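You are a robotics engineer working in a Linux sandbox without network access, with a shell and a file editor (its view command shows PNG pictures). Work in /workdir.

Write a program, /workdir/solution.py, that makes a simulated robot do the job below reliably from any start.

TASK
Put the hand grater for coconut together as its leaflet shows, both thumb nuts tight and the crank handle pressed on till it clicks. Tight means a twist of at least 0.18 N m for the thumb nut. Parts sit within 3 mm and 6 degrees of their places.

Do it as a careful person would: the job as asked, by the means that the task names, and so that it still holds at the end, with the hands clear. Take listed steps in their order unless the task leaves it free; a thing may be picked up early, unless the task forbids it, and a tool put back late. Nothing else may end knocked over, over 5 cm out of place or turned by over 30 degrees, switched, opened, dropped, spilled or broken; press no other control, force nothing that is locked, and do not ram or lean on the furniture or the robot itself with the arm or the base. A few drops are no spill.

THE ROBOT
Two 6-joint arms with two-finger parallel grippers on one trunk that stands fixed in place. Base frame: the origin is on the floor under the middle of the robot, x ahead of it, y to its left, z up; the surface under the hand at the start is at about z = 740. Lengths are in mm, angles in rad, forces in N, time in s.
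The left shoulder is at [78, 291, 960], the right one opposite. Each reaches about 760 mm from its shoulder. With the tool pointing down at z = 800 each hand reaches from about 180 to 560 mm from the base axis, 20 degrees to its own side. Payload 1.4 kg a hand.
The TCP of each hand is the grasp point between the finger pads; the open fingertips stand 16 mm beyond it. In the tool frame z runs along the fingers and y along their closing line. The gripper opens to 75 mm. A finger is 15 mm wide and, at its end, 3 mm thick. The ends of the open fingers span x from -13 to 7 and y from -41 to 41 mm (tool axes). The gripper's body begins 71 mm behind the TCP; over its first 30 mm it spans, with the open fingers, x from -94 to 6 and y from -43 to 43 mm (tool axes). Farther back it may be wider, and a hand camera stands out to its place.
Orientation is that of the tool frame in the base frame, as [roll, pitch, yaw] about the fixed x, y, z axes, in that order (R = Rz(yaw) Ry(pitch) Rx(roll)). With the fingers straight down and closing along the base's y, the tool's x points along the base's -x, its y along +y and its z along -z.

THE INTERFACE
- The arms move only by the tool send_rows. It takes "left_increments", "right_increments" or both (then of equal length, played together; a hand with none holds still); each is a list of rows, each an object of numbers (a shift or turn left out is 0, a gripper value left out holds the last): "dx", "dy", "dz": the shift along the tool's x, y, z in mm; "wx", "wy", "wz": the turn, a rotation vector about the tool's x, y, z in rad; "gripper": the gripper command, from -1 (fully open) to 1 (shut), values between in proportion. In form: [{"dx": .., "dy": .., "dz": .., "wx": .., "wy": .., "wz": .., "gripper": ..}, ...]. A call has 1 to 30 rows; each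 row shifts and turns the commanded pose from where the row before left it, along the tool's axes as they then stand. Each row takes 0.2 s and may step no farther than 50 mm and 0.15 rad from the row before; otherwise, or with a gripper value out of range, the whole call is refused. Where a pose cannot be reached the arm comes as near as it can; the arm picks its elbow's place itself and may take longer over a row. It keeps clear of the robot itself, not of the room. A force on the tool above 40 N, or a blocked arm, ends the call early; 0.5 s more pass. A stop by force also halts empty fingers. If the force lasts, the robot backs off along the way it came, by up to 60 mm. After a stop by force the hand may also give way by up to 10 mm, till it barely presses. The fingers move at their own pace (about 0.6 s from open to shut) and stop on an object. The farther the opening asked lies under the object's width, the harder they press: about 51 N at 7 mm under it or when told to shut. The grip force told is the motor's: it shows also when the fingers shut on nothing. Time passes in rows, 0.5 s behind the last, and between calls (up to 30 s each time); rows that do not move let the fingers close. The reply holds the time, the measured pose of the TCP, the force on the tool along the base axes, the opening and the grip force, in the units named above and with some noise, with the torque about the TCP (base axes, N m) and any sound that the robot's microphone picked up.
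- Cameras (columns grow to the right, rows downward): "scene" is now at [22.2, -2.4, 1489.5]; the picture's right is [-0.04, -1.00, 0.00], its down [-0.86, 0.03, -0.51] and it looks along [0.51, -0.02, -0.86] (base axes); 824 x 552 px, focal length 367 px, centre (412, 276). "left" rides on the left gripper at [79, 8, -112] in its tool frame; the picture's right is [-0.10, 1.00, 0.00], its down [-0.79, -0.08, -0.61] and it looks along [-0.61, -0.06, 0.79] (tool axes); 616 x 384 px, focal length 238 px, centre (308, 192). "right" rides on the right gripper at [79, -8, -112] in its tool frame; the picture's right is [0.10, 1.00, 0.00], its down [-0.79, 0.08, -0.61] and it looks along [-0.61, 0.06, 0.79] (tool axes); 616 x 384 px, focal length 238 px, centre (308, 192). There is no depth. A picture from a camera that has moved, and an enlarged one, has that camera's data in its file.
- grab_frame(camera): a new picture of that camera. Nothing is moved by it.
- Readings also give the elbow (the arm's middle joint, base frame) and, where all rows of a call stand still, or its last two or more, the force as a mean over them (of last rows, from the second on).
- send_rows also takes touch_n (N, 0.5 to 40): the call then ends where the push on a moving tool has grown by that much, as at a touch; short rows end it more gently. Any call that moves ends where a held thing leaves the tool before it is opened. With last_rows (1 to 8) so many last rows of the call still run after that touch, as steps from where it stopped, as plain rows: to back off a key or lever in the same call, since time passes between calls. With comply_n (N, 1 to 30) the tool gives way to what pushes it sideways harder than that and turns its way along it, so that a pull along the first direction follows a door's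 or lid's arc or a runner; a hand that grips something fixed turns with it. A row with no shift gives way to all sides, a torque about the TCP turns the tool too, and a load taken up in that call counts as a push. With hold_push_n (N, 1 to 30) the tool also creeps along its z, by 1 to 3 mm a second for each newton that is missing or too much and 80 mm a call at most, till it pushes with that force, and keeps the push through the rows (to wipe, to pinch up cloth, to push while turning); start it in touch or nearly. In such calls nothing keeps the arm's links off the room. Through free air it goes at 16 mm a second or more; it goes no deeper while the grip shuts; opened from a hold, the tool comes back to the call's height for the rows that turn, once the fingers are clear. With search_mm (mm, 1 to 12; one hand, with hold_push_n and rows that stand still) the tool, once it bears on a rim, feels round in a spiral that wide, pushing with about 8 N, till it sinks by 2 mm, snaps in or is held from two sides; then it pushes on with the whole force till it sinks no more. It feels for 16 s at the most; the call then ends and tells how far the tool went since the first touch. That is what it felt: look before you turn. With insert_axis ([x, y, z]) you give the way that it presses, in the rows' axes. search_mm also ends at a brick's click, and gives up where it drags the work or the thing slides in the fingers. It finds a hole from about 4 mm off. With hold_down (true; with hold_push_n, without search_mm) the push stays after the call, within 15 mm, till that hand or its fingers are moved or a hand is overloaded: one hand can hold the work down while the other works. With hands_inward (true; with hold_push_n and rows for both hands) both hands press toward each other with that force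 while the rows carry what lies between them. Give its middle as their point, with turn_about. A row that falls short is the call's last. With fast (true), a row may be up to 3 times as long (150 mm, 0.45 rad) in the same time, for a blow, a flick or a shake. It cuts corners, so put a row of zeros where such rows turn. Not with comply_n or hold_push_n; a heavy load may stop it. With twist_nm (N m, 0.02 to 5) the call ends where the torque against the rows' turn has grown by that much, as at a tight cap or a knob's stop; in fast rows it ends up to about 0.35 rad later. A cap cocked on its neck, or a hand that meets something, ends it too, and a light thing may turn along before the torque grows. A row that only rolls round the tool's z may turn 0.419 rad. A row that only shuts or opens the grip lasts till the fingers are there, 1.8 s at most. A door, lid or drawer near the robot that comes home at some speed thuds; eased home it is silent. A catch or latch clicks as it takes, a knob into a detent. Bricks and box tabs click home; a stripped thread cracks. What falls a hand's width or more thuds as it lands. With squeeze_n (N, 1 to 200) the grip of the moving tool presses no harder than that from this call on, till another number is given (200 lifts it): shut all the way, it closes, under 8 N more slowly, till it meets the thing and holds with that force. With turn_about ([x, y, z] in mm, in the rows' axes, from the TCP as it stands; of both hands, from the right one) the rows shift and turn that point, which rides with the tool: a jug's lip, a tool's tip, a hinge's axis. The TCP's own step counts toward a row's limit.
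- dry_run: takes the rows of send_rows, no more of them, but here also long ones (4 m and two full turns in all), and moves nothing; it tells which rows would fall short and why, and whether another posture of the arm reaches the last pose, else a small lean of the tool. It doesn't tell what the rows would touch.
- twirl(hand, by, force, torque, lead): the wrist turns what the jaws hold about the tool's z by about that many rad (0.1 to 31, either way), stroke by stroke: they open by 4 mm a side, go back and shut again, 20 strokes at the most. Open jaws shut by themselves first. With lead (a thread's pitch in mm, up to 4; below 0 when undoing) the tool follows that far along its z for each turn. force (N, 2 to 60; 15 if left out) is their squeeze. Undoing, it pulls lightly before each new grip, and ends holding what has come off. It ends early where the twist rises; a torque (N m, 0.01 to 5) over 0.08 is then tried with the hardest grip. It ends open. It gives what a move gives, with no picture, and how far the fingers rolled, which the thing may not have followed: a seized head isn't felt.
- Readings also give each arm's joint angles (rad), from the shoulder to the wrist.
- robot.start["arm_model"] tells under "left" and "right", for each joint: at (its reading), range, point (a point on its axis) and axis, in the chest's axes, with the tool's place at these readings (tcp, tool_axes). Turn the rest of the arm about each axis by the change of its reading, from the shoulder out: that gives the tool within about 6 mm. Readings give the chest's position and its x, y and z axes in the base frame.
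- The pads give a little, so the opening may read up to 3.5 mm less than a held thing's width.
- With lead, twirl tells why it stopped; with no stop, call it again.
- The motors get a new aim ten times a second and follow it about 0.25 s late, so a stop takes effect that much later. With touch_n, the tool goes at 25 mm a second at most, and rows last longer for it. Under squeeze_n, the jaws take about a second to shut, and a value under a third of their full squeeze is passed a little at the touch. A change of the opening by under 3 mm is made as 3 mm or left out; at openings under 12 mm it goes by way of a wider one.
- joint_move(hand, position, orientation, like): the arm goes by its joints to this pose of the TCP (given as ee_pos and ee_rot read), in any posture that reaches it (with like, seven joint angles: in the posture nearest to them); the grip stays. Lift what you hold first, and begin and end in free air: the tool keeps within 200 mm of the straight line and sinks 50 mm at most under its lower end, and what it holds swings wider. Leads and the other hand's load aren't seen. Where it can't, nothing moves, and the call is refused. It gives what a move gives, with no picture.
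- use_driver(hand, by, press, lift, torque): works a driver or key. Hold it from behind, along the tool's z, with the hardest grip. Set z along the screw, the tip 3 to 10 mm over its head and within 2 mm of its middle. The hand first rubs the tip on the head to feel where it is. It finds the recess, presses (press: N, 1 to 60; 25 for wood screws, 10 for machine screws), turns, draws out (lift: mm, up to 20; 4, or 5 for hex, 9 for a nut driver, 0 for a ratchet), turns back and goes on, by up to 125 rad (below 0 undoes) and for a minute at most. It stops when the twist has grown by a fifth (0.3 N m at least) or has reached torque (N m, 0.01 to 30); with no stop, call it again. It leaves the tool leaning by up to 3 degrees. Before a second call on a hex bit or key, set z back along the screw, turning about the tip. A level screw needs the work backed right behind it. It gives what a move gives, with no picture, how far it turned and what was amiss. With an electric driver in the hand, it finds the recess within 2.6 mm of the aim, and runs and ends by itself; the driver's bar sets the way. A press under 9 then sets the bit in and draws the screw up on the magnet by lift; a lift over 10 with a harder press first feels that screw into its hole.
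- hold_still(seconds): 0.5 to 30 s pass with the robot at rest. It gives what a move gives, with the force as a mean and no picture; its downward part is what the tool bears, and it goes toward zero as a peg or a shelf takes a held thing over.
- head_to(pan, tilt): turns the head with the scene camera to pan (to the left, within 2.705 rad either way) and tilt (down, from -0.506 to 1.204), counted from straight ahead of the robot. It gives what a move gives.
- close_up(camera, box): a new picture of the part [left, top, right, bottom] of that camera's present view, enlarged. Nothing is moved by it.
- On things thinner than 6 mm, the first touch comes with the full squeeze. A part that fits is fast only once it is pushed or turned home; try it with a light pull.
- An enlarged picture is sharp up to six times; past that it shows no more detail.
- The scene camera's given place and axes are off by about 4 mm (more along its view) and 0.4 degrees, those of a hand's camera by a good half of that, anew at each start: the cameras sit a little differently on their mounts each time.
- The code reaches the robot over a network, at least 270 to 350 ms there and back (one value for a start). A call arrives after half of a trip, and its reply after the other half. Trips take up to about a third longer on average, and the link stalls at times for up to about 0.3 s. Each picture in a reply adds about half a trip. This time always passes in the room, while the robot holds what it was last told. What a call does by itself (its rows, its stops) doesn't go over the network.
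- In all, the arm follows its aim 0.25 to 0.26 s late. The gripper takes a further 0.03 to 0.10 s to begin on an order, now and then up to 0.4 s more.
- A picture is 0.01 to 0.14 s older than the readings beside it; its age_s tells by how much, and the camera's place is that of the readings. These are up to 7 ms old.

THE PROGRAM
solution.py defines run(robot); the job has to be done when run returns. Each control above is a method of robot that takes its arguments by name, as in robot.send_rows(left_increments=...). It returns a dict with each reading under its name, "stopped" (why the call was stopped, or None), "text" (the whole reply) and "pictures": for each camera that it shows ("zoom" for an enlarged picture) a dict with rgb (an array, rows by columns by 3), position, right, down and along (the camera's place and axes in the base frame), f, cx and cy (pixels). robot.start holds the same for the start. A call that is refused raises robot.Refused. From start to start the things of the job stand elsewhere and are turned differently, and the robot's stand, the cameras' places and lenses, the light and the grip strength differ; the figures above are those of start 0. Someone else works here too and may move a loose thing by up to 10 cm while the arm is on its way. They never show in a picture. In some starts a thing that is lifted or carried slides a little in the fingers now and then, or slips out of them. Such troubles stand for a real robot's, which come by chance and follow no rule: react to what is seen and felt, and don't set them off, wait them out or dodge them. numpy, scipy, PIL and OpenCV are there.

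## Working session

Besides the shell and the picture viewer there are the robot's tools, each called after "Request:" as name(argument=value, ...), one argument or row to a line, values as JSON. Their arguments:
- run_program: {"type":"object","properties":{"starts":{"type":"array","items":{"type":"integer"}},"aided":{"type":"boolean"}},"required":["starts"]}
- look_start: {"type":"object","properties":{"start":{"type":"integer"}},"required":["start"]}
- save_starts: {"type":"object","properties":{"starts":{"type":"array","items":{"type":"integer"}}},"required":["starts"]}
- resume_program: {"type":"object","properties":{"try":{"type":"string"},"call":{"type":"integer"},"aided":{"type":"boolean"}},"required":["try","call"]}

Start 0 reads:
time: 0.0
left_ee_pos: [295.7, 155.8, 989.5]
left_ee_rot: [-3.136, 0.002, -3.141]
left_ft_force: [-1.0, -0.8, -0.5]
left_torque: [0.0, 0.02, -0.01]
left_gripper_width: 74.9
left_grasp_force: 0.0
left_joint angles: [0.475, 0.159, 0.0, 1.616, 1.363, 1.566, 0.473]
left_elbow: [115.0, 272.2, 1221.1]
right_ee_pos: [259.9, -460.9, 987.5]
right_ee_rot: [-3.129, 0.0, 3.14]
right_ft_force: [0.1, 0.4, -0.9]
right_torque: [-0.02, -0.03, 0.01]
right_gripper_width: 74.9
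right_grasp_force: 0.0
right_joint angles: [-0.578, 0.07, 0.0, 1.724, 1.342, 1.581, -0.576]
right_elbow: [91.9, -321.0, 1223.1]
chest position: [-0.0, -0.1, 959.9]
chest axes: [[1.0, 0.0004, 0.0], [-0.0004, 1.0, 0.0], [0.0, 0.0, 1.0]]
head pan, tilt: [-0.035, 1.033]
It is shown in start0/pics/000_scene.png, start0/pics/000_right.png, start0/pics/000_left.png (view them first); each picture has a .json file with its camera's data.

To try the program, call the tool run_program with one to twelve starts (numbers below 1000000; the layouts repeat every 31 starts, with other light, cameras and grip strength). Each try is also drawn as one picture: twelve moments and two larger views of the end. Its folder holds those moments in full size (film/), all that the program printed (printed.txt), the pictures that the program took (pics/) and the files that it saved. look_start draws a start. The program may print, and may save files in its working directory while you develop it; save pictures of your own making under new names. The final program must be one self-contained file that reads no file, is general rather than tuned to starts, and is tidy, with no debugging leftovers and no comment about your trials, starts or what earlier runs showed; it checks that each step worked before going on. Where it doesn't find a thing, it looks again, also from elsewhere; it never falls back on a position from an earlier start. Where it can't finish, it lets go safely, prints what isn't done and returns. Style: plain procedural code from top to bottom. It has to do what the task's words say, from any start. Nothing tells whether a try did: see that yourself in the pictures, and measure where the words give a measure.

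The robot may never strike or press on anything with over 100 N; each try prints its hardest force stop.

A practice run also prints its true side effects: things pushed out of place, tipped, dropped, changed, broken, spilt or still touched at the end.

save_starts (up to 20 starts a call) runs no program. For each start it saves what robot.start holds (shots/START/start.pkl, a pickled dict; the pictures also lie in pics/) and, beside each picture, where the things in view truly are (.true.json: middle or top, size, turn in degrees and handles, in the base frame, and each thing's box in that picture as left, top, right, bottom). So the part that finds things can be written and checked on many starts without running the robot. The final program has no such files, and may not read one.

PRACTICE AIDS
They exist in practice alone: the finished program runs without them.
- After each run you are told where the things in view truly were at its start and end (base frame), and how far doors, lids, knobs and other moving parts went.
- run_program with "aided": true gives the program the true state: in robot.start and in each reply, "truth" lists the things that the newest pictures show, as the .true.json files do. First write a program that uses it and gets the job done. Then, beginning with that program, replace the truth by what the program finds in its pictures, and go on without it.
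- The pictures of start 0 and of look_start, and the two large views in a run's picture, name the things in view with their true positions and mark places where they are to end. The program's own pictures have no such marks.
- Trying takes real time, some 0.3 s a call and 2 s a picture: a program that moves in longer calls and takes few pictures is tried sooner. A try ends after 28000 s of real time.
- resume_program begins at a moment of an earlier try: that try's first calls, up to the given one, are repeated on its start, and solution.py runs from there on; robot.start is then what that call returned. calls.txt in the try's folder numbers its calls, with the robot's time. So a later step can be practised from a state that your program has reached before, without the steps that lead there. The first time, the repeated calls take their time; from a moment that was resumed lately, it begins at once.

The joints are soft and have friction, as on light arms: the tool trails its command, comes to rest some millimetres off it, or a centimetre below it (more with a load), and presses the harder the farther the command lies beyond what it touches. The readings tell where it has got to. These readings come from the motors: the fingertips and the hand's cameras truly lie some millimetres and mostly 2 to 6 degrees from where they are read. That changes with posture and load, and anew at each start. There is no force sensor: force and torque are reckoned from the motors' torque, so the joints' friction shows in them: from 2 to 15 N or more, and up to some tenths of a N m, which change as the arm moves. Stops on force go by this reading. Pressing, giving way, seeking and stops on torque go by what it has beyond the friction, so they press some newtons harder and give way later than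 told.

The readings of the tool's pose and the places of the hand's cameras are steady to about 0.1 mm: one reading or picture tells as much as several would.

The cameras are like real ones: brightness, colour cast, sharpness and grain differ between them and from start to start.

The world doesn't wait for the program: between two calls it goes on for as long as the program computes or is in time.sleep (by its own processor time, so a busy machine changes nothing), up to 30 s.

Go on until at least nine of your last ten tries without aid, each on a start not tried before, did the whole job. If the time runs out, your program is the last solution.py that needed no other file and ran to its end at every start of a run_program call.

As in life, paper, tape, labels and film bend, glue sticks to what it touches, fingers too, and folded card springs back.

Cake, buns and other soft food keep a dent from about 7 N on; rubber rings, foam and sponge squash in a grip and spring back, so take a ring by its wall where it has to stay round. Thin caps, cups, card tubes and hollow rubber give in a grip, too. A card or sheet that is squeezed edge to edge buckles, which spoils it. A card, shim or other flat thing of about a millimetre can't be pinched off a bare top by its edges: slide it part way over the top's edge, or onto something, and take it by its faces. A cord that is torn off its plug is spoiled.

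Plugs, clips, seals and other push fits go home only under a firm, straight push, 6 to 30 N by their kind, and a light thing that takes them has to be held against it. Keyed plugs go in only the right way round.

```bash
cd /workdir; ls -laR . | head -50; cat start0/pics/*.json
```

```text
.:
total 16
drwxr-xr-x  4 agent agent 4096 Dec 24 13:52 .
drwxr-xr-x 22 root  root  4096 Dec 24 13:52 ..
drwxr-xr-x  2 agent agent 4096 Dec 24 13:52 pics
drwxr-xr-x  3 agent agent 4096 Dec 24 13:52 start0

./pics:
total 8
drwxr-xr-x 2 agent agent 4096 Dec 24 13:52 .
drwxr-xr-x 4 agent agent 4096 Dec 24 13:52 ..

./start0:
total 12
drwxr-xr-x 3 agent agent 4096 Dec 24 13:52 .
drwxr-xr-x 4 agent agent 4096 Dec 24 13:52 ..
drwxr-xr-x 2 agent agent 4096 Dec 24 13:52 pics

./start0/pics:
total 1344
drwxr-xr-x 2 agent agent   4096 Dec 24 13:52 .
drwxr-xr-x 3 agent agent   4096 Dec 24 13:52 ..
-rw-r--r-- 1 agent agent    195 Jan  1  1970 000_left.json
-rw-r--r-- 1 agent agent 369606 Jan  1  1970 000_left.png
-rw-r--r-- 1 agent agent    196 Jan  1  1970 000_right.json
-rw-r--r-- 1 agent agent 322222 Jan  1  1970 000_right.png
-rw-r--r-- 1 agent agent    195 Jan  1  1970 000_scene.json
-rw-r--r-- 1 agent agent 656951 Jan  1  1970 000_scene.png
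{"position": [215.0, 164.1, 1100.5], "right": [0.0977, 0.9952, -0.0056], "down": [0.7866, -0.0737, 0.613], "along": [0.6097, -0.0643, -0.79], "f": 238.5, "cx": 308.0, "cy": 192.0, "age_s": 0.017}{"position": [179.3, -466.6, 1099.4], "right": [-0.0971, 0.9952, -0.0125], "down": [0.7879, 0.0845, 0.6099], "along": [0.608, 0.0494, -0.7924], "f": 238.5, "cx": 308.0, "cy": 192.0, "age_s": 0.04}{"position": [22.2, -2.4, 1489.5], "right": [-0.0352, -0.9994, 0.0], "down": [-0.8581, 0.0302, -0.5126], "along": [0.5123, -0.0181, -0.8586], "f": 367.1, "cx": 412.0, "cy": 276.0, "age_s": 0.042}
```

View /workdir/start0/pics/000_scene.png

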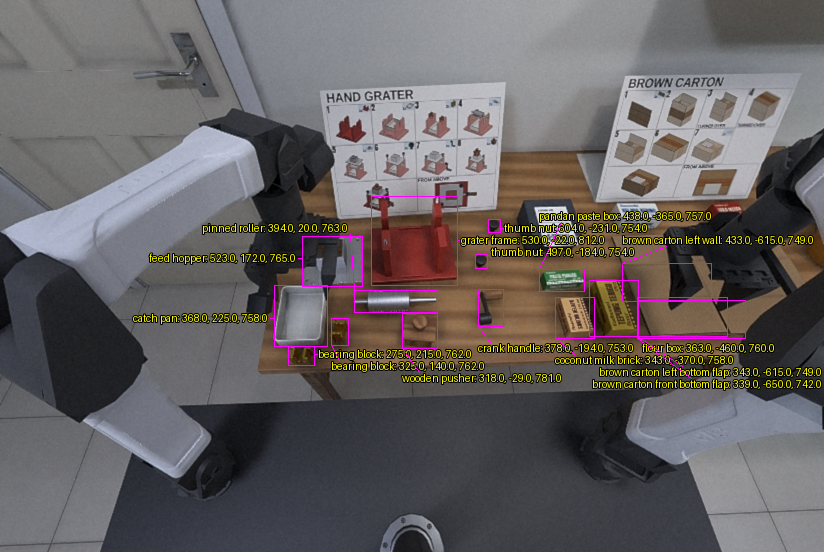

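View /workdir/start0/pics/000_right.png

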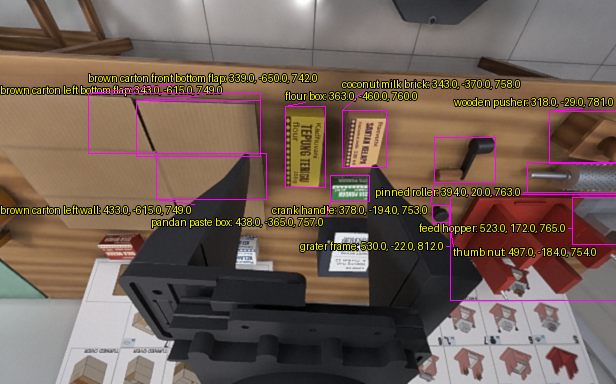

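View /workdir/start0/pics/000_left.png

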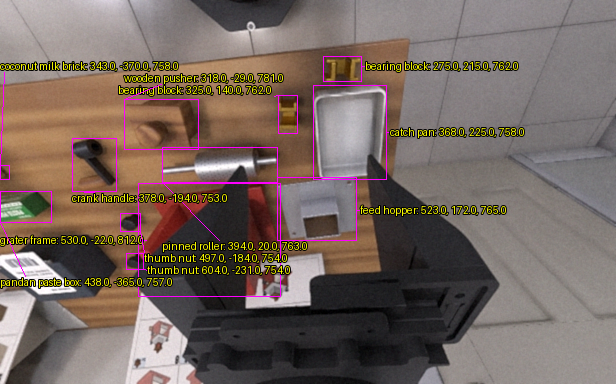

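```bash
cd /workdir; cat > solution.py <<'E'
import numpy as np
from PIL import Image
def run(robot):
    s=robot.start
    for k,v in s.items():
        if k!='pictures': print(k,v)
    r=robot.close_up(camera='scene',box=[315,75,515,225])
    print(r['text'])
    print(r['pictures'].keys(), {k:(v if k!='rgb' else v.shape) for k,v in r['pictures']['zoom'].items()})
    for b in ([318,95,418,150],[408,92,508,147],[322,135,422,190],[408,132,508,187],[345,170,425,220],[410,168,490,218],[360,190,470,290],[270,230,400,370],[350,280,510,350],[460,205,520,275]):
        r=robot.close_up(camera='scene',box=b)
E
nproc; free -g; python3 -c "import cv2,scipy,numpy;print(cv2.__version__,scipy.__version__,numpy.__version__)"; pip list 2>/dev/null
```

```text
2
               total        used        free      shared  buff/cache   available
Mem:               3           0           3           0           0           3
Swap:              0           0           0
4.12.0 1.16.1 2.3.5
```

Request:
run_program(
  starts=[0],
  aided=true,
)

```text
start 0: the program ran to its end; ended at 5 s after 11 calls; force stops 0; side effects: none; picture: runs/001_start0/film.png
truly, at the start (base frame, mm): grater frame middle [530.0, -22.0, 812.0], turned 92.0 degrees; catch pan middle [368.0, 225.0, 758.0], turned -90.0 degrees; bearing block middle [275.0, 215.0, 762.0], turned -5.0 degrees; bearing block middle [325.0, 140.0, 762.0], turned 84.0 degrees; pinned roller middle [394.0, 20.0, 763.0], turned -180.0 degrees; feed hopper middle [523.0, 172.0, 765.0], turned -88.0 degrees; wooden pusher middle [318.0, -29.0, 781.0], turned 83.0 degrees; crank handle middle [378.0, -194.0, 753.0], turned 6.0 degrees; thumb nut middle [497.0, -184.0, 754.0], turned -178.0 degrees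; thumb nut middle [604.0, -231.0, 754.0], turned -161.0 degrees; flour box middle [363.0, -460.0, 760.0], turned 0.0 degrees; coconut milk brick middle [343.0, -370.0, 758.0], turned 2.0 degrees; brown carton left bottom flap middle [343.0, -615.0, 749.0], turned to 0.0 degrees (shut 90.0, open 0.0); pandan paste box middle [438.0, -365.0, 757.0], turned -87.0 degrees; brown carton front bottom flap middle [339.0, -650.0, 742.0], turned to 0.0 degrees (shut 90.0, open 0.0); brown carton left wall middle [433.0, -615.0, 749.0], turned to 2.0 degrees (shut 90.0, open 0.0)
truly, at the end (base frame, mm): grater frame middle [530.0, -22.0, 812.0], turned 92.0 degrees; catch pan middle [368.0, 225.0, 758.0], turned -90.0 degrees; bearing block middle [275.0, 215.0, 762.0], turned -5.0 degrees; bearing block middle [325.0, 140.0, 762.0], turned 84.0 degrees; pinned roller middle [394.0, 20.0, 763.0], turned -180.0 degrees; feed hopper middle [523.0, 172.0, 765.0], turned -88.0 degrees; wooden pusher middle [318.0, -29.0, 781.0], turned 83.0 degrees; crank handle middle [378.0, -194.0, 753.0], turned 6.0 degrees; thumb nut middle [497.0, -184.0, 754.0], turned -178.0 degrees; thumb nut middle [604.0, -231.0, 754.0], turned -161.0 degrees; flour box middle [363.0, -460.0, 760.0], turned 0.0 degrees; coconut milk brick middle [343.0, -370.0, 758.0], turned 2.0 degrees; brown carton left bottom flap middle [343.0, -615.0, 749.0], turned to 0.0 degrees (shut 90.0, open 0.0); pandan paste box middle [438.0, -365.0, 757.0], turned -87.0 degrees; brown carton front bottom flap middle [339.0, -650.0, 742.0], turned to 0.0 degrees (shut 90.0, open 0.0); brown carton left wall middle [433.0, -615.0, 749.0], turned to 2.0 degrees (shut 90.0, open 0.0)
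truly, parts that move: brown carton left bottom flap turns from 90 (shut) to 0 (open) degrees: 0 at the start, 0 to 0 on the way, 0 at the end; brown carton front bottom flap turns from 90 (shut) to 0 (open) degrees: 0 at the start, 0 to 0 on the way, 0 at the end; brown carton left wall turns from 90 (shut) to 0 (open) degrees: 2 at the start, 2 to 2 on the way, 2 at the end
0]], 'moves': 'turns', 'axis': [0.0, -1.0, 0.03], 'pivot': [386.0, -615.0, 749.0], 'now': 0.0, 'shut_open': [90.0, 0.0]}, {'name': 'pandan paste box', 'centre': [438.0, -365.0, 757.0], 'size': [85.0, 34.0, 34.0], 'yaw': -87.0, 'tilt': 0, 'foot_top_z': [740.0, 774.0]}, {'name': 'brown carton front bottom flap', 'centre': [339.0, -650.0, 742.0], 'handles': [[305.0, -611.0, 742.0]], 'moves': 'turns', 'axis': [0.0, 1.0, 0.0], 'pivot': [383.0, -650.0, 742.0], 'now': 0.0, 'shut_open': [90.0, 0.0]}, {'name': 'brown carton left wall', 'centre': [433.0, -615.0, 749.0], 'moves': 'turns', 'axis': [-1.0, 0.0, 0.0], 'pivot': [433.0, -700.0, 750.0], 'now': 2.0, 'shut_open': [90.0, 0.0]}]
arm_model {'left': {'at': [0.47421, 0.15882, 0.0, 1.61565, 1.3631, 1.56626, 0.47333], 'range': [[-2.58309, 3.01942], [-1.53589, 2.05949], [0.0, 0.0], [0.03491, 3.05433], [-1.53589, 1.53589], [0.03491, 3.10669], [-2.05949, 2.05949]], 'point': [[60.0, 300.0, -40.9], [77.8, 290.8, 0.0], [77.8, 290.8, 0.0], [114.9, 271.8, 260.7], [339.2, 156.7, 269.9], [374.6, 138.5, 196.1], [339.5, 156.4, 160.6]], 'axis': [[0.0, 0.0, -1.0], [0.4566, 0.8897, 0.0], [0.0, 0.0, 0.0], [0.4566, 0.8897, 0.0], [0.4566, 0.8897, 0.0], [0.8897, -0.4566, 0.004], [-0.0015, 0.0058, 1.0]], 'slides': [False, False, False, False, False, False, False], 'tcp': [295.7, 155.7, 29.5], 'tool_axes': [[-1.0, 0.001, -0.0015], [0.001, 1.0, -0.0058], [0.0015, -0.0058, -1.0]]},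 'right': {'at': [-0.57788, 0.06964, 0.0, 1.72351, 1.34198, 1.58197, -0.57648], 'range': [[-2.58309, 3.01942], [-1.53589, 2.05949], [0.0, 0.0], [0.03491, 3.05433], [-1.53589, 1.53589], [0.03491, 3.10669], [-2.05949, 2.05949]], 'point': [[60.0, -300.0, -40.9], [76.8, -310.9, 0.0], [76.8, -310.9, 0.0], [92.1, -320.9, 263.4], [303.4, -458.7, 267.9], [336.9, -480.6, 194.1], [303.8, -459.4, 158.6]], 'axis': [[0.0, 0.0, 1.0], [0.5462, 0.8376, 0.0], [0.0, 0.0, 0.0], [0.5462, 0.8376, 0.0], [0.5462, 0.8376, 0.0], [-0.8376, 0.5462, -0.0064], [-0.0007, -0.0128, -0.9999]], 'slides': [False, False, False, False, False, False, False], 'tcp': [259.7, -461.0, 27.6], 'tool_axes': [[-1.0, 0.0014, 0.0007], [0.0014, 0.9999, -0.0128], [-0.0007, -0.0128, -0.9999]]}}
3.68 times; it has an f, cx and cy of its own
dict_keys(['zoom']) {'position': array([  22.2,   -2.4, 1489.5]), 'right': array([-0.0356, -0.9994,  0.    ]), 'down': array([-0.8581,  0.0306, -0.5126]), 'along': array([ 0.5123, -0.0183, -0.8586]), 'f': 1350.9, 'cx': 401.0, 'cy': 739.7, 'age_s': 0.023, 'rgb': (552, 824, 3)}
```

Request:
save_starts(
  starts=[0,1,2,3,4,5,6,7,8,9,10,11,12,13,14,15,16,17,18,19],
)

```text
shots/0: start.pkl, pics/000_scene.true.json, pics/000_right.true.json, pics/000_left.true.json
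shots/1: start.pkl, pics/000_scene.true.json, pics/000_right.true.json, pics/000_left.true.json
shots/2: start.pkl, pics/000_scene.true.json, pics/000_right.true.json, pics/000_left.true.json
shots/3: start.pkl, pics/000_scene.true.json, pics/000_right.true.json, pics/000_left.true.json
shots/4: start.pkl, pics/000_scene.true.json, pics/000_right.true.json, pics/000_left.true.json
shots/5: start.pkl, pics/000_scene.true.json, pics/000_right.true.json, pics/000_left.true.json
shots/6: start.pkl, pics/000_scene.true.json, pics/000_right.true.json, pics/000_left.true.json
shots/7: start.pkl, pics/000_scene.true.json, pics/000_right.true.json, pics/000_left.true.json
shots/8: start.pkl, pics/000_scene.true.json, pics/000_right.true.json, pics/000_left.true.json
shots/9: start.pkl, pics/000_scene.true.json, pics/000_right.true.json, pics/000_left.true.json
shots/10: start.pkl, pics/000_scene.true.json, pics/000_right.true.json, pics/000_left.true.json
shots/11: start.pkl, pics/000_scene.true.json, pics/000_right.true.json, pics/000_left.true.json
shots/12: start.pkl, pics/000_scene.true.json, pics/000_right.true.json, pics/000_left.true.json
shots/13: start.pkl, pics/000_scene.true.json, pics/000_right.true.json, pics/000_left.true.json
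shots/14: start.pkl, pics/000_scene.true.json, pics/000_right.true.json, pics/000_left.true.json
shots/15: start.pkl, pics/000_scene.true.json, pics/000_right.true.json, pics/000_left.true.json
shots/16: start.pkl, pics/000_scene.true.json, pics/000_right.true.json, pics/000_left.true.json
shots/17: start.pkl, pics/000_scene.true.json, pics/000_right.true.json, pics/000_left.true.json
shots/18: start.pkl, pics/000_scene.true.json, pics/000_right.true.json, pics/000_left.true.json
shots/19: start.pkl, pics/000_scene.true.json, pics/000_right.true.json, pics/000_left.true.json
```

```bash
cd /workdir; ls -R runs/001_start0 | head -80; cat runs/001_start0/printed.txt | cut -c1-6000; cat runs/001_start0/calls.txt; cat shots/0/pics/000_scene.true.json
```

```text
runs/001_start0:
calls.txt
film
film.png
pics
printed.txt
solution.py

runs/001_start0/film:
00_0s.png
01_0s.png
02_0s.png
03_0s.png
04_0s.png
05_0s.png
06_5s.png
07_5s.png
08_5s.png
09_5s.png
10_5s.png
11_5s.png

runs/001_start0/pics:
000_left.json
000_left.png
000_right.json
000_right.png
000_scene.json
000_scene.png
001_zoom.json
001_zoom.png
002_zoom.json
002_zoom.png
003_zoom.json
003_zoom.png
004_zoom.json
004_zoom.png
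005_zoom.json
005_zoom.png
006_zoom.json
006_zoom.png
007_zoom.json
007_zoom.png
008_zoom.json
008_zoom.png
009_zoom.json
009_zoom.png
010_zoom.json
010_zoom.png
011_zoom.json
011_zoom.png
stopped None
text time: 0.0
left_ee_pos: [295.7, 155.8, 989.5]
left_ee_rot: [-3.136, 0.002, -3.141]
left_ft_force: [-1.0, -0.8, -0.5]
left_torque: [0.0, 0.02, -0.01]
left_gripper_width: 74.9
left_grasp_force: 0.0
left_joint angles: [0.475, 0.159, 0.0, 1.616, 1.363, 1.566, 0.473]
left_elbow: [115.0, 272.2, 1221.1]
right_ee_pos: [259.9, -460.9, 987.5]
right_ee_rot: [-3.129, 0.0, 3.14]
right_ft_force: [0.1, 0.4, -0.9]
right_torque: [-0.02, -0.03, 0.01]
right_gripper_width: 74.9
right_grasp_force: 0.0
right_joint angles: [-0.578, 0.07, 0.0, 1.724, 1.342, 1.581, -0.576]
right_elbow: [91.9, -321.0, 1223.1]
chest position: [-0.0, -0.1, 959.9]
chest axes: [[1.0, 0.0004, 0.0], [-0.0004, 1.0, 0.0], [0.0, 0.0, 1.0]]
head pan, tilt: [-0.035, 1.033]
time 0.0
left_ee_pos [295.7, 155.8, 989.5]
left_ee_rot [-3.136, 0.002, -3.141]
left_ft_force [-1.0, -0.8, -0.5]
left_torque [0.0, 0.02, -0.01]
left_gripper_width 74.9
left_grasp_force 0.0
left_joint angles [0.475, 0.159, 0.0, 1.616, 1.363, 1.566, 0.473]
left_elbow [115.0, 272.2, 1221.1]
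right_ee_pos [259.9, -460.9, 987.5]
right_ee_rot [-3.129, 0.0, 3.14]
right_ft_force [0.1, 0.4, -0.9]
right_torque [-0.02, -0.03, 0.01]
right_gripper_width 74.9
right_grasp_force 0.0
right_joint angles [-0.578, 0.07, 0.0, 1.724, 1.342, 1.581, -0.576]
right_elbow [91.9, -321.0, 1223.1]
chest position [-0.0, -0.1, 959.9]
chest axes [[1.0, 0.0004, 0.0], [-0.0004, 1.0, 0.0], [0.0, 0.0, 1.0]]
head pan, tilt [-0.035, 1.033]
truth [{'name': 'grater frame', 'centre': [530.0, -22.0, 812.0], 'size': [200.0, 160.0, 144.0], 'yaw': 92.0, 'tilt': 0, 'foot_top_z': [740.0, 884.0]}, {'name': 'catch pan', 'centre': [368.0, 225.0, 758.0], 'size': [96.0, 130.0, 36.0], 'yaw': -90.0, 'tilt': 0, 'foot_top_z': [740.0, 776.0]}, {'name': 'bearing block', 'centre': [275.0, 215.0, 762.0], 'size': [23.0, 40.0, 44.0], 'yaw': -5.0, 'tilt': 0, 'foot_top_z': [740.0, 784.0]}, {'name': 'bearing block', 'centre': [325.0, 140.0, 762.0], 'size': [23.0, 40.0, 44.0], 'yaw': 84.0, 'tilt': 0, 'foot_top_z': [740.0, 784.0]}, {'name': 'pinned roller', 'centre': [394.0, 20.0, 763.0], 'size': [48.0, 48.0, 182.0], 'yaw': -180.0, 'tilt': 90, 'foot_top_z': [734.0, 793.0]}, {'name': 'feed hopper', 'centre': [523.0, 172.0, 765.0], 'size': [140.0, 136.0, 50.0], 'yaw': -88.0, 'tilt': 0, 'foot_top_z': [740.0, 790.0]}, {'name': 'wooden pusher', 'centre': [318.0, -29.0, 781.0], 'size': [68.0, 58.0, 82.0], 'yaw': 83.0, 'tilt': 0, 'foot_top_z': [740.0, 822.0]}, {'name': 'crank handle', 'centre': [378.0, -194.0, 753.0], 'size': [81.0, 27.0, 69.0], 'yaw': 6.0, 'tilt': 88, 'foot_top_z': [735.0, 770.0]}, {'name': 'thumb nut', 'centre': [497.0, -184.0, 754.0], 'size': [28.0, 28.0, 28.0], 'yaw': -178.0, 'tilt': 0, 'foot_top_z': [740.0, 768.0]}, {'name': 'thumb nut', 'centre': [604.0, -231.0, 754.0], 'size': [28.0, 28.0, 28.0], 'yaw': -161.0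, 'tilt': 0, 'foot_top_z': [740.0, 768.0]}, {'name': 'flour box', 'centre': [363.0, -460.0, 760.0], 'size': [120.0, 55.0, 40.0], 'yaw': 0.0, 'tilt': 0, 'foot_top_z': [740.0, 780.0]}, {'name': 'coconut milk brick', 'centre': [343.0, -370.0, 758.0], 'size': [80.0, 50.0, 36.0], 'yaw': 2.0, 'tilt': 0, 'foot_top_z': [740.0, 776.0]}, {'name': 'brown carton left bottom flap', 'centre': [343.0, -615.0, 749.0], 'handles': [[309.0, -642.0, 750.0]], 'moves': 'turns', 'axis': [0.0, -1.0, 0.03], 'pivot': [386.0, -615.0, 749.0], 'now': 0.0, 'shut_open': [90.0, 0.0]}, {'name': 'pandan paste box', 'centre': [438.0, -365.0, 757.0], 'size': [85.0, 34.0, 34.0], 'yaw': -87.0, 'tilt': 0, 'foot_top_z': [740.0, 774.0]}, {'name': 'brown carton front bottom flap', 'centre': [339.0, -650.0, 742.0], 'handles': [[305.0, -611.0, 742.0]], 'moves': 'turns', 'axis': [0.0, 1.0, 0.0], 'pivot': [383.0, -650.0, 742.0], 'now': 0.0, 'shut_open': [90.0, 0.0]}, {'name': 'brown carton left wall', 'centre': [433.0, -615.0, 749.0], 'moves': 'turns', 'axis': [-1.0, 0.0, 0.0], 'pivot': [433.0, -700.0, 750.0], 'now': 2.0, 'shut_open': [90.0, 0.0]}]
arm_model {'left': {'at': [0.47421, 0.15882, 0.0, 1.61565, 1.3631, 1.56626, 0.47333], 'range': [[-2.58309, 3.01942], [-1.53589, 2.05949], [0.0, 0.0], [0.03491, 3.05433], [-1.53589, 1.53589], [0.03491, 3.10669], [-2.05949, 2.05949]], 'point': [[60.0, 300.0, -40.9], [77.8, 290.8, 0.0], [77.8, 290.8, 0.0], [114.9, 271.8, 260.7], [339.2, 156.7, 269.9], [374.6, 138.5, 196.1], [339.5, 156.4, 160.6]], 'axis': [[0.0, 0.0, -1.0], [0.4566, 0.8897, 0.0], [0.0, 0.0, 0.0], [0.4566, 0.8897, 0.0], [0.4566, 0.8897, 0.0], [0.8897, -0.4566, 0.004], [-0.0015, 0.0058, 1.0]], 'slides': [False, False, False, False, False, False, False], 'tcp': [295.7, 155.7, 29.5], 'tool_axes': [[-1.0, 0.001,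 -0.0015], [0.001, 1.0, -0.0058], [0.0015, -0.0058, -1.0]]}, 'right': {'at': [-0.57788, 0.06964, 0.0, 1.72351, 1.34198, 1.58197, -0.57648], 'range': [[-2.58309, 3.01942], [-1.53589, 2.05949], [0.0, 0.0], [0.03491, 3.05433], [-1.53589, 1.53589], [0.03491, 3.10669], [-2.05949, 2.05949]], 'point': [[60.0, -300.0, -40.9], [76.8, -310.9, 0.0], [76.8, -310.9, 0.0], [92.1, -320.9, 263.4], [303.4, -458.7, 267.9], [336.9, -480.6, 194.1], [303.8, -459.4, 158.6]], 'axis': [[0.0, 0.0, 1.0], [0.5462, 0.8376, 0.0], [0.0, 0.0, 0.0], [0.5462, 0.8376, 0.0], [0.5462, 0.8376, 0.0], [-0.8376, 0.5462, -0.0064], [-0.0007, -0.0128, -0.9999]], 'slides': [False, False, False, False, False, False, False], 'tcp': [259.7, -461.0, 27.6], 'tool_axes': [[-1.0, 0.0014, 0.0007], [0.0014, 0.9999, -0.0128], [-0.0007, -0.0128, -0.9999]]}}
3.68 times; it has an f, cx and cy of its own
dict_keys(['zoom']) {'position': array([  22.2,   -2.4, 1489.5]), 'right': array([-0.0356, -0.9994,  0.    ]), 'down': array([-0.8581,  0.0306, -0.5126]), 'along': array([ 0.5123, -0.0183, -0.8586]), 'f': 1350.9, 'cx': 401.0, 'cy': 739.7, 'age_s': 0.023, 'rgb': (552, 824, 3)}
1 0.2 s close_up
2 0.6 s close_up
3 1.1 s close_up
4 1.6 s close_up
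5 2.0 s close_up
6 2.5 s close_up
7 3.0 s close_up
8 3.4 s close_up
9 3.8 s close_up
10 4.3 s close_up
11 4.8 s close_up
{"time_s": 0.0, "things": [{"name": "grater frame", "centre": [530.0, -22.0, 812.0], "size": [200.0, 160.0, 144.0], "yaw": 92.0, "tilt": 0, "foot_top_z": [740.0, 884.0], "box": [371, 196, 457, 285]}, {"name": "catch pan", "centre": [368.0, 225.0, 758.0], "size": [96.0, 130.0, 36.0], "yaw": -90.0, "tilt": 0, "foot_top_z": [740.0, 776.0], "box": [274, 285, 327, 346]}, {"name": "bearing block", "centre": [275.0, 215.0, 762.0], "size": [23.0, 40.0, 44.0], "yaw": -5.0, "tilt": 0, "foot_top_z": [740.0, 784.0], "box": [288, 346, 314, 365]}, {"name": "bearing block", "centre": [325.0, 140.0, 762.0], "size": [23.0, 40.0, 44.0], "yaw": 84.0, "tilt": 0, "foot_top_z": [740.0, 784.0], "box": [331, 318, 348, 345]}, {"name": "pinned roller", "centre": [394.0, 20.0, 763.0], "size": [48.0, 48.0, 182.0], "yaw": -180.0, "tilt": 90, "foot_top_z": [734.0, 793.0], "box": [354, 290, 437, 312]}, {"name": "feed hopper", "centre": [523.0, 172.0, 765.0], "size": [140.0, 136.0, 50.0], "yaw": -88.0, "tilt": 0, "foot_top_z": [740.0, 790.0], "box": [302, 236, 362, 286]}, {"name": "wooden pusher", "centre": [318.0, -29.0, 781.0], "size": [68.0, 58.0, 82.0], "yaw": 83.0, "tilt": 0, "foot_top_z": [740.0, 822.0], "box": [402, 313, 437, 348]}, {"name": "crank handle", "centre": [378.0, -194.0, 753.0], "size": [81.0, 27.0, 69.0], "yaw": 6.0, "tilt": 88, "foot_top_z": [735.0, 770.0], "box": [478, 289, 503, 326]}, {"name": "thumb nut", "centre": [497.0, -184.0, 754.0], "size": [28.0, 28.0, 28.0], "yaw": -178.0, "tilt": 0, "foot_top_z": [740.0, 768.0], "box": [475, 254, 487, 268]}, {"name": "thumb nut", "centre": [604.0, -231.0, 754.0], "size": [28.0, 28.0, 28.0], "yaw": -161.0, "tilt": 0, "foot_top_z":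 [740.0, 768.0], "box": [488, 219, 500, 232]}, {"name": "flour box", "centre": [363.0, -460.0, 760.0], "size": [120.0, 55.0, 40.0], "yaw": 0.0, "tilt": 0, "foot_top_z": [740.0, 780.0], "box": [589, 280, 638, 336]}, {"name": "coconut milk brick", "centre": [343.0, -370.0, 758.0], "size": [80.0, 50.0, 36.0], "yaw": 2.0, "tilt": 0, "foot_top_z": [740.0, 776.0], "box": [555, 297, 594, 338]}, {"name": "brown carton left bottom flap", "centre": [343.0, -615.0, 749.0], "handles": [[309.0, -642.0, 750.0]], "moves": "turns", "axis": [0.0, -1.0, 0.03], "pivot": [386.0, -615.0, 749.0], "now": 0.0, "shut_open": [90.0, 0.0], "box": [637, 297, 727, 336]}, {"name": "pandan paste box", "centre": [438.0, -365.0, 757.0], "size": [85.0, 34.0, 34.0], "yaw": -87.0, "tilt": 0, "foot_top_z": [740.0, 774.0], "box": [539, 269, 584, 291]}, {"name": "brown carton front bottom flap", "centre": [339.0, -650.0, 742.0], "handles": [[305.0, -611.0, 742.0]], "moves": "turns", "axis": [0.0, 1.0, 0.0], "pivot": [383.0, -650.0, 742.0], "now": 0.0, "shut_open": [90.0, 0.0], "box": [637, 300, 745, 338]}, {"name": "brown carton left wall", "centre": [433.0, -615.0, 749.0], "moves": "turns", "axis": [-1.0, 0.0, 0.0], "pivot": [433.0, -700.0, 750.0], "now": 2.0, "shut_open": [90.0, 0.0], "box": [622, 263, 711, 301]}]}
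```

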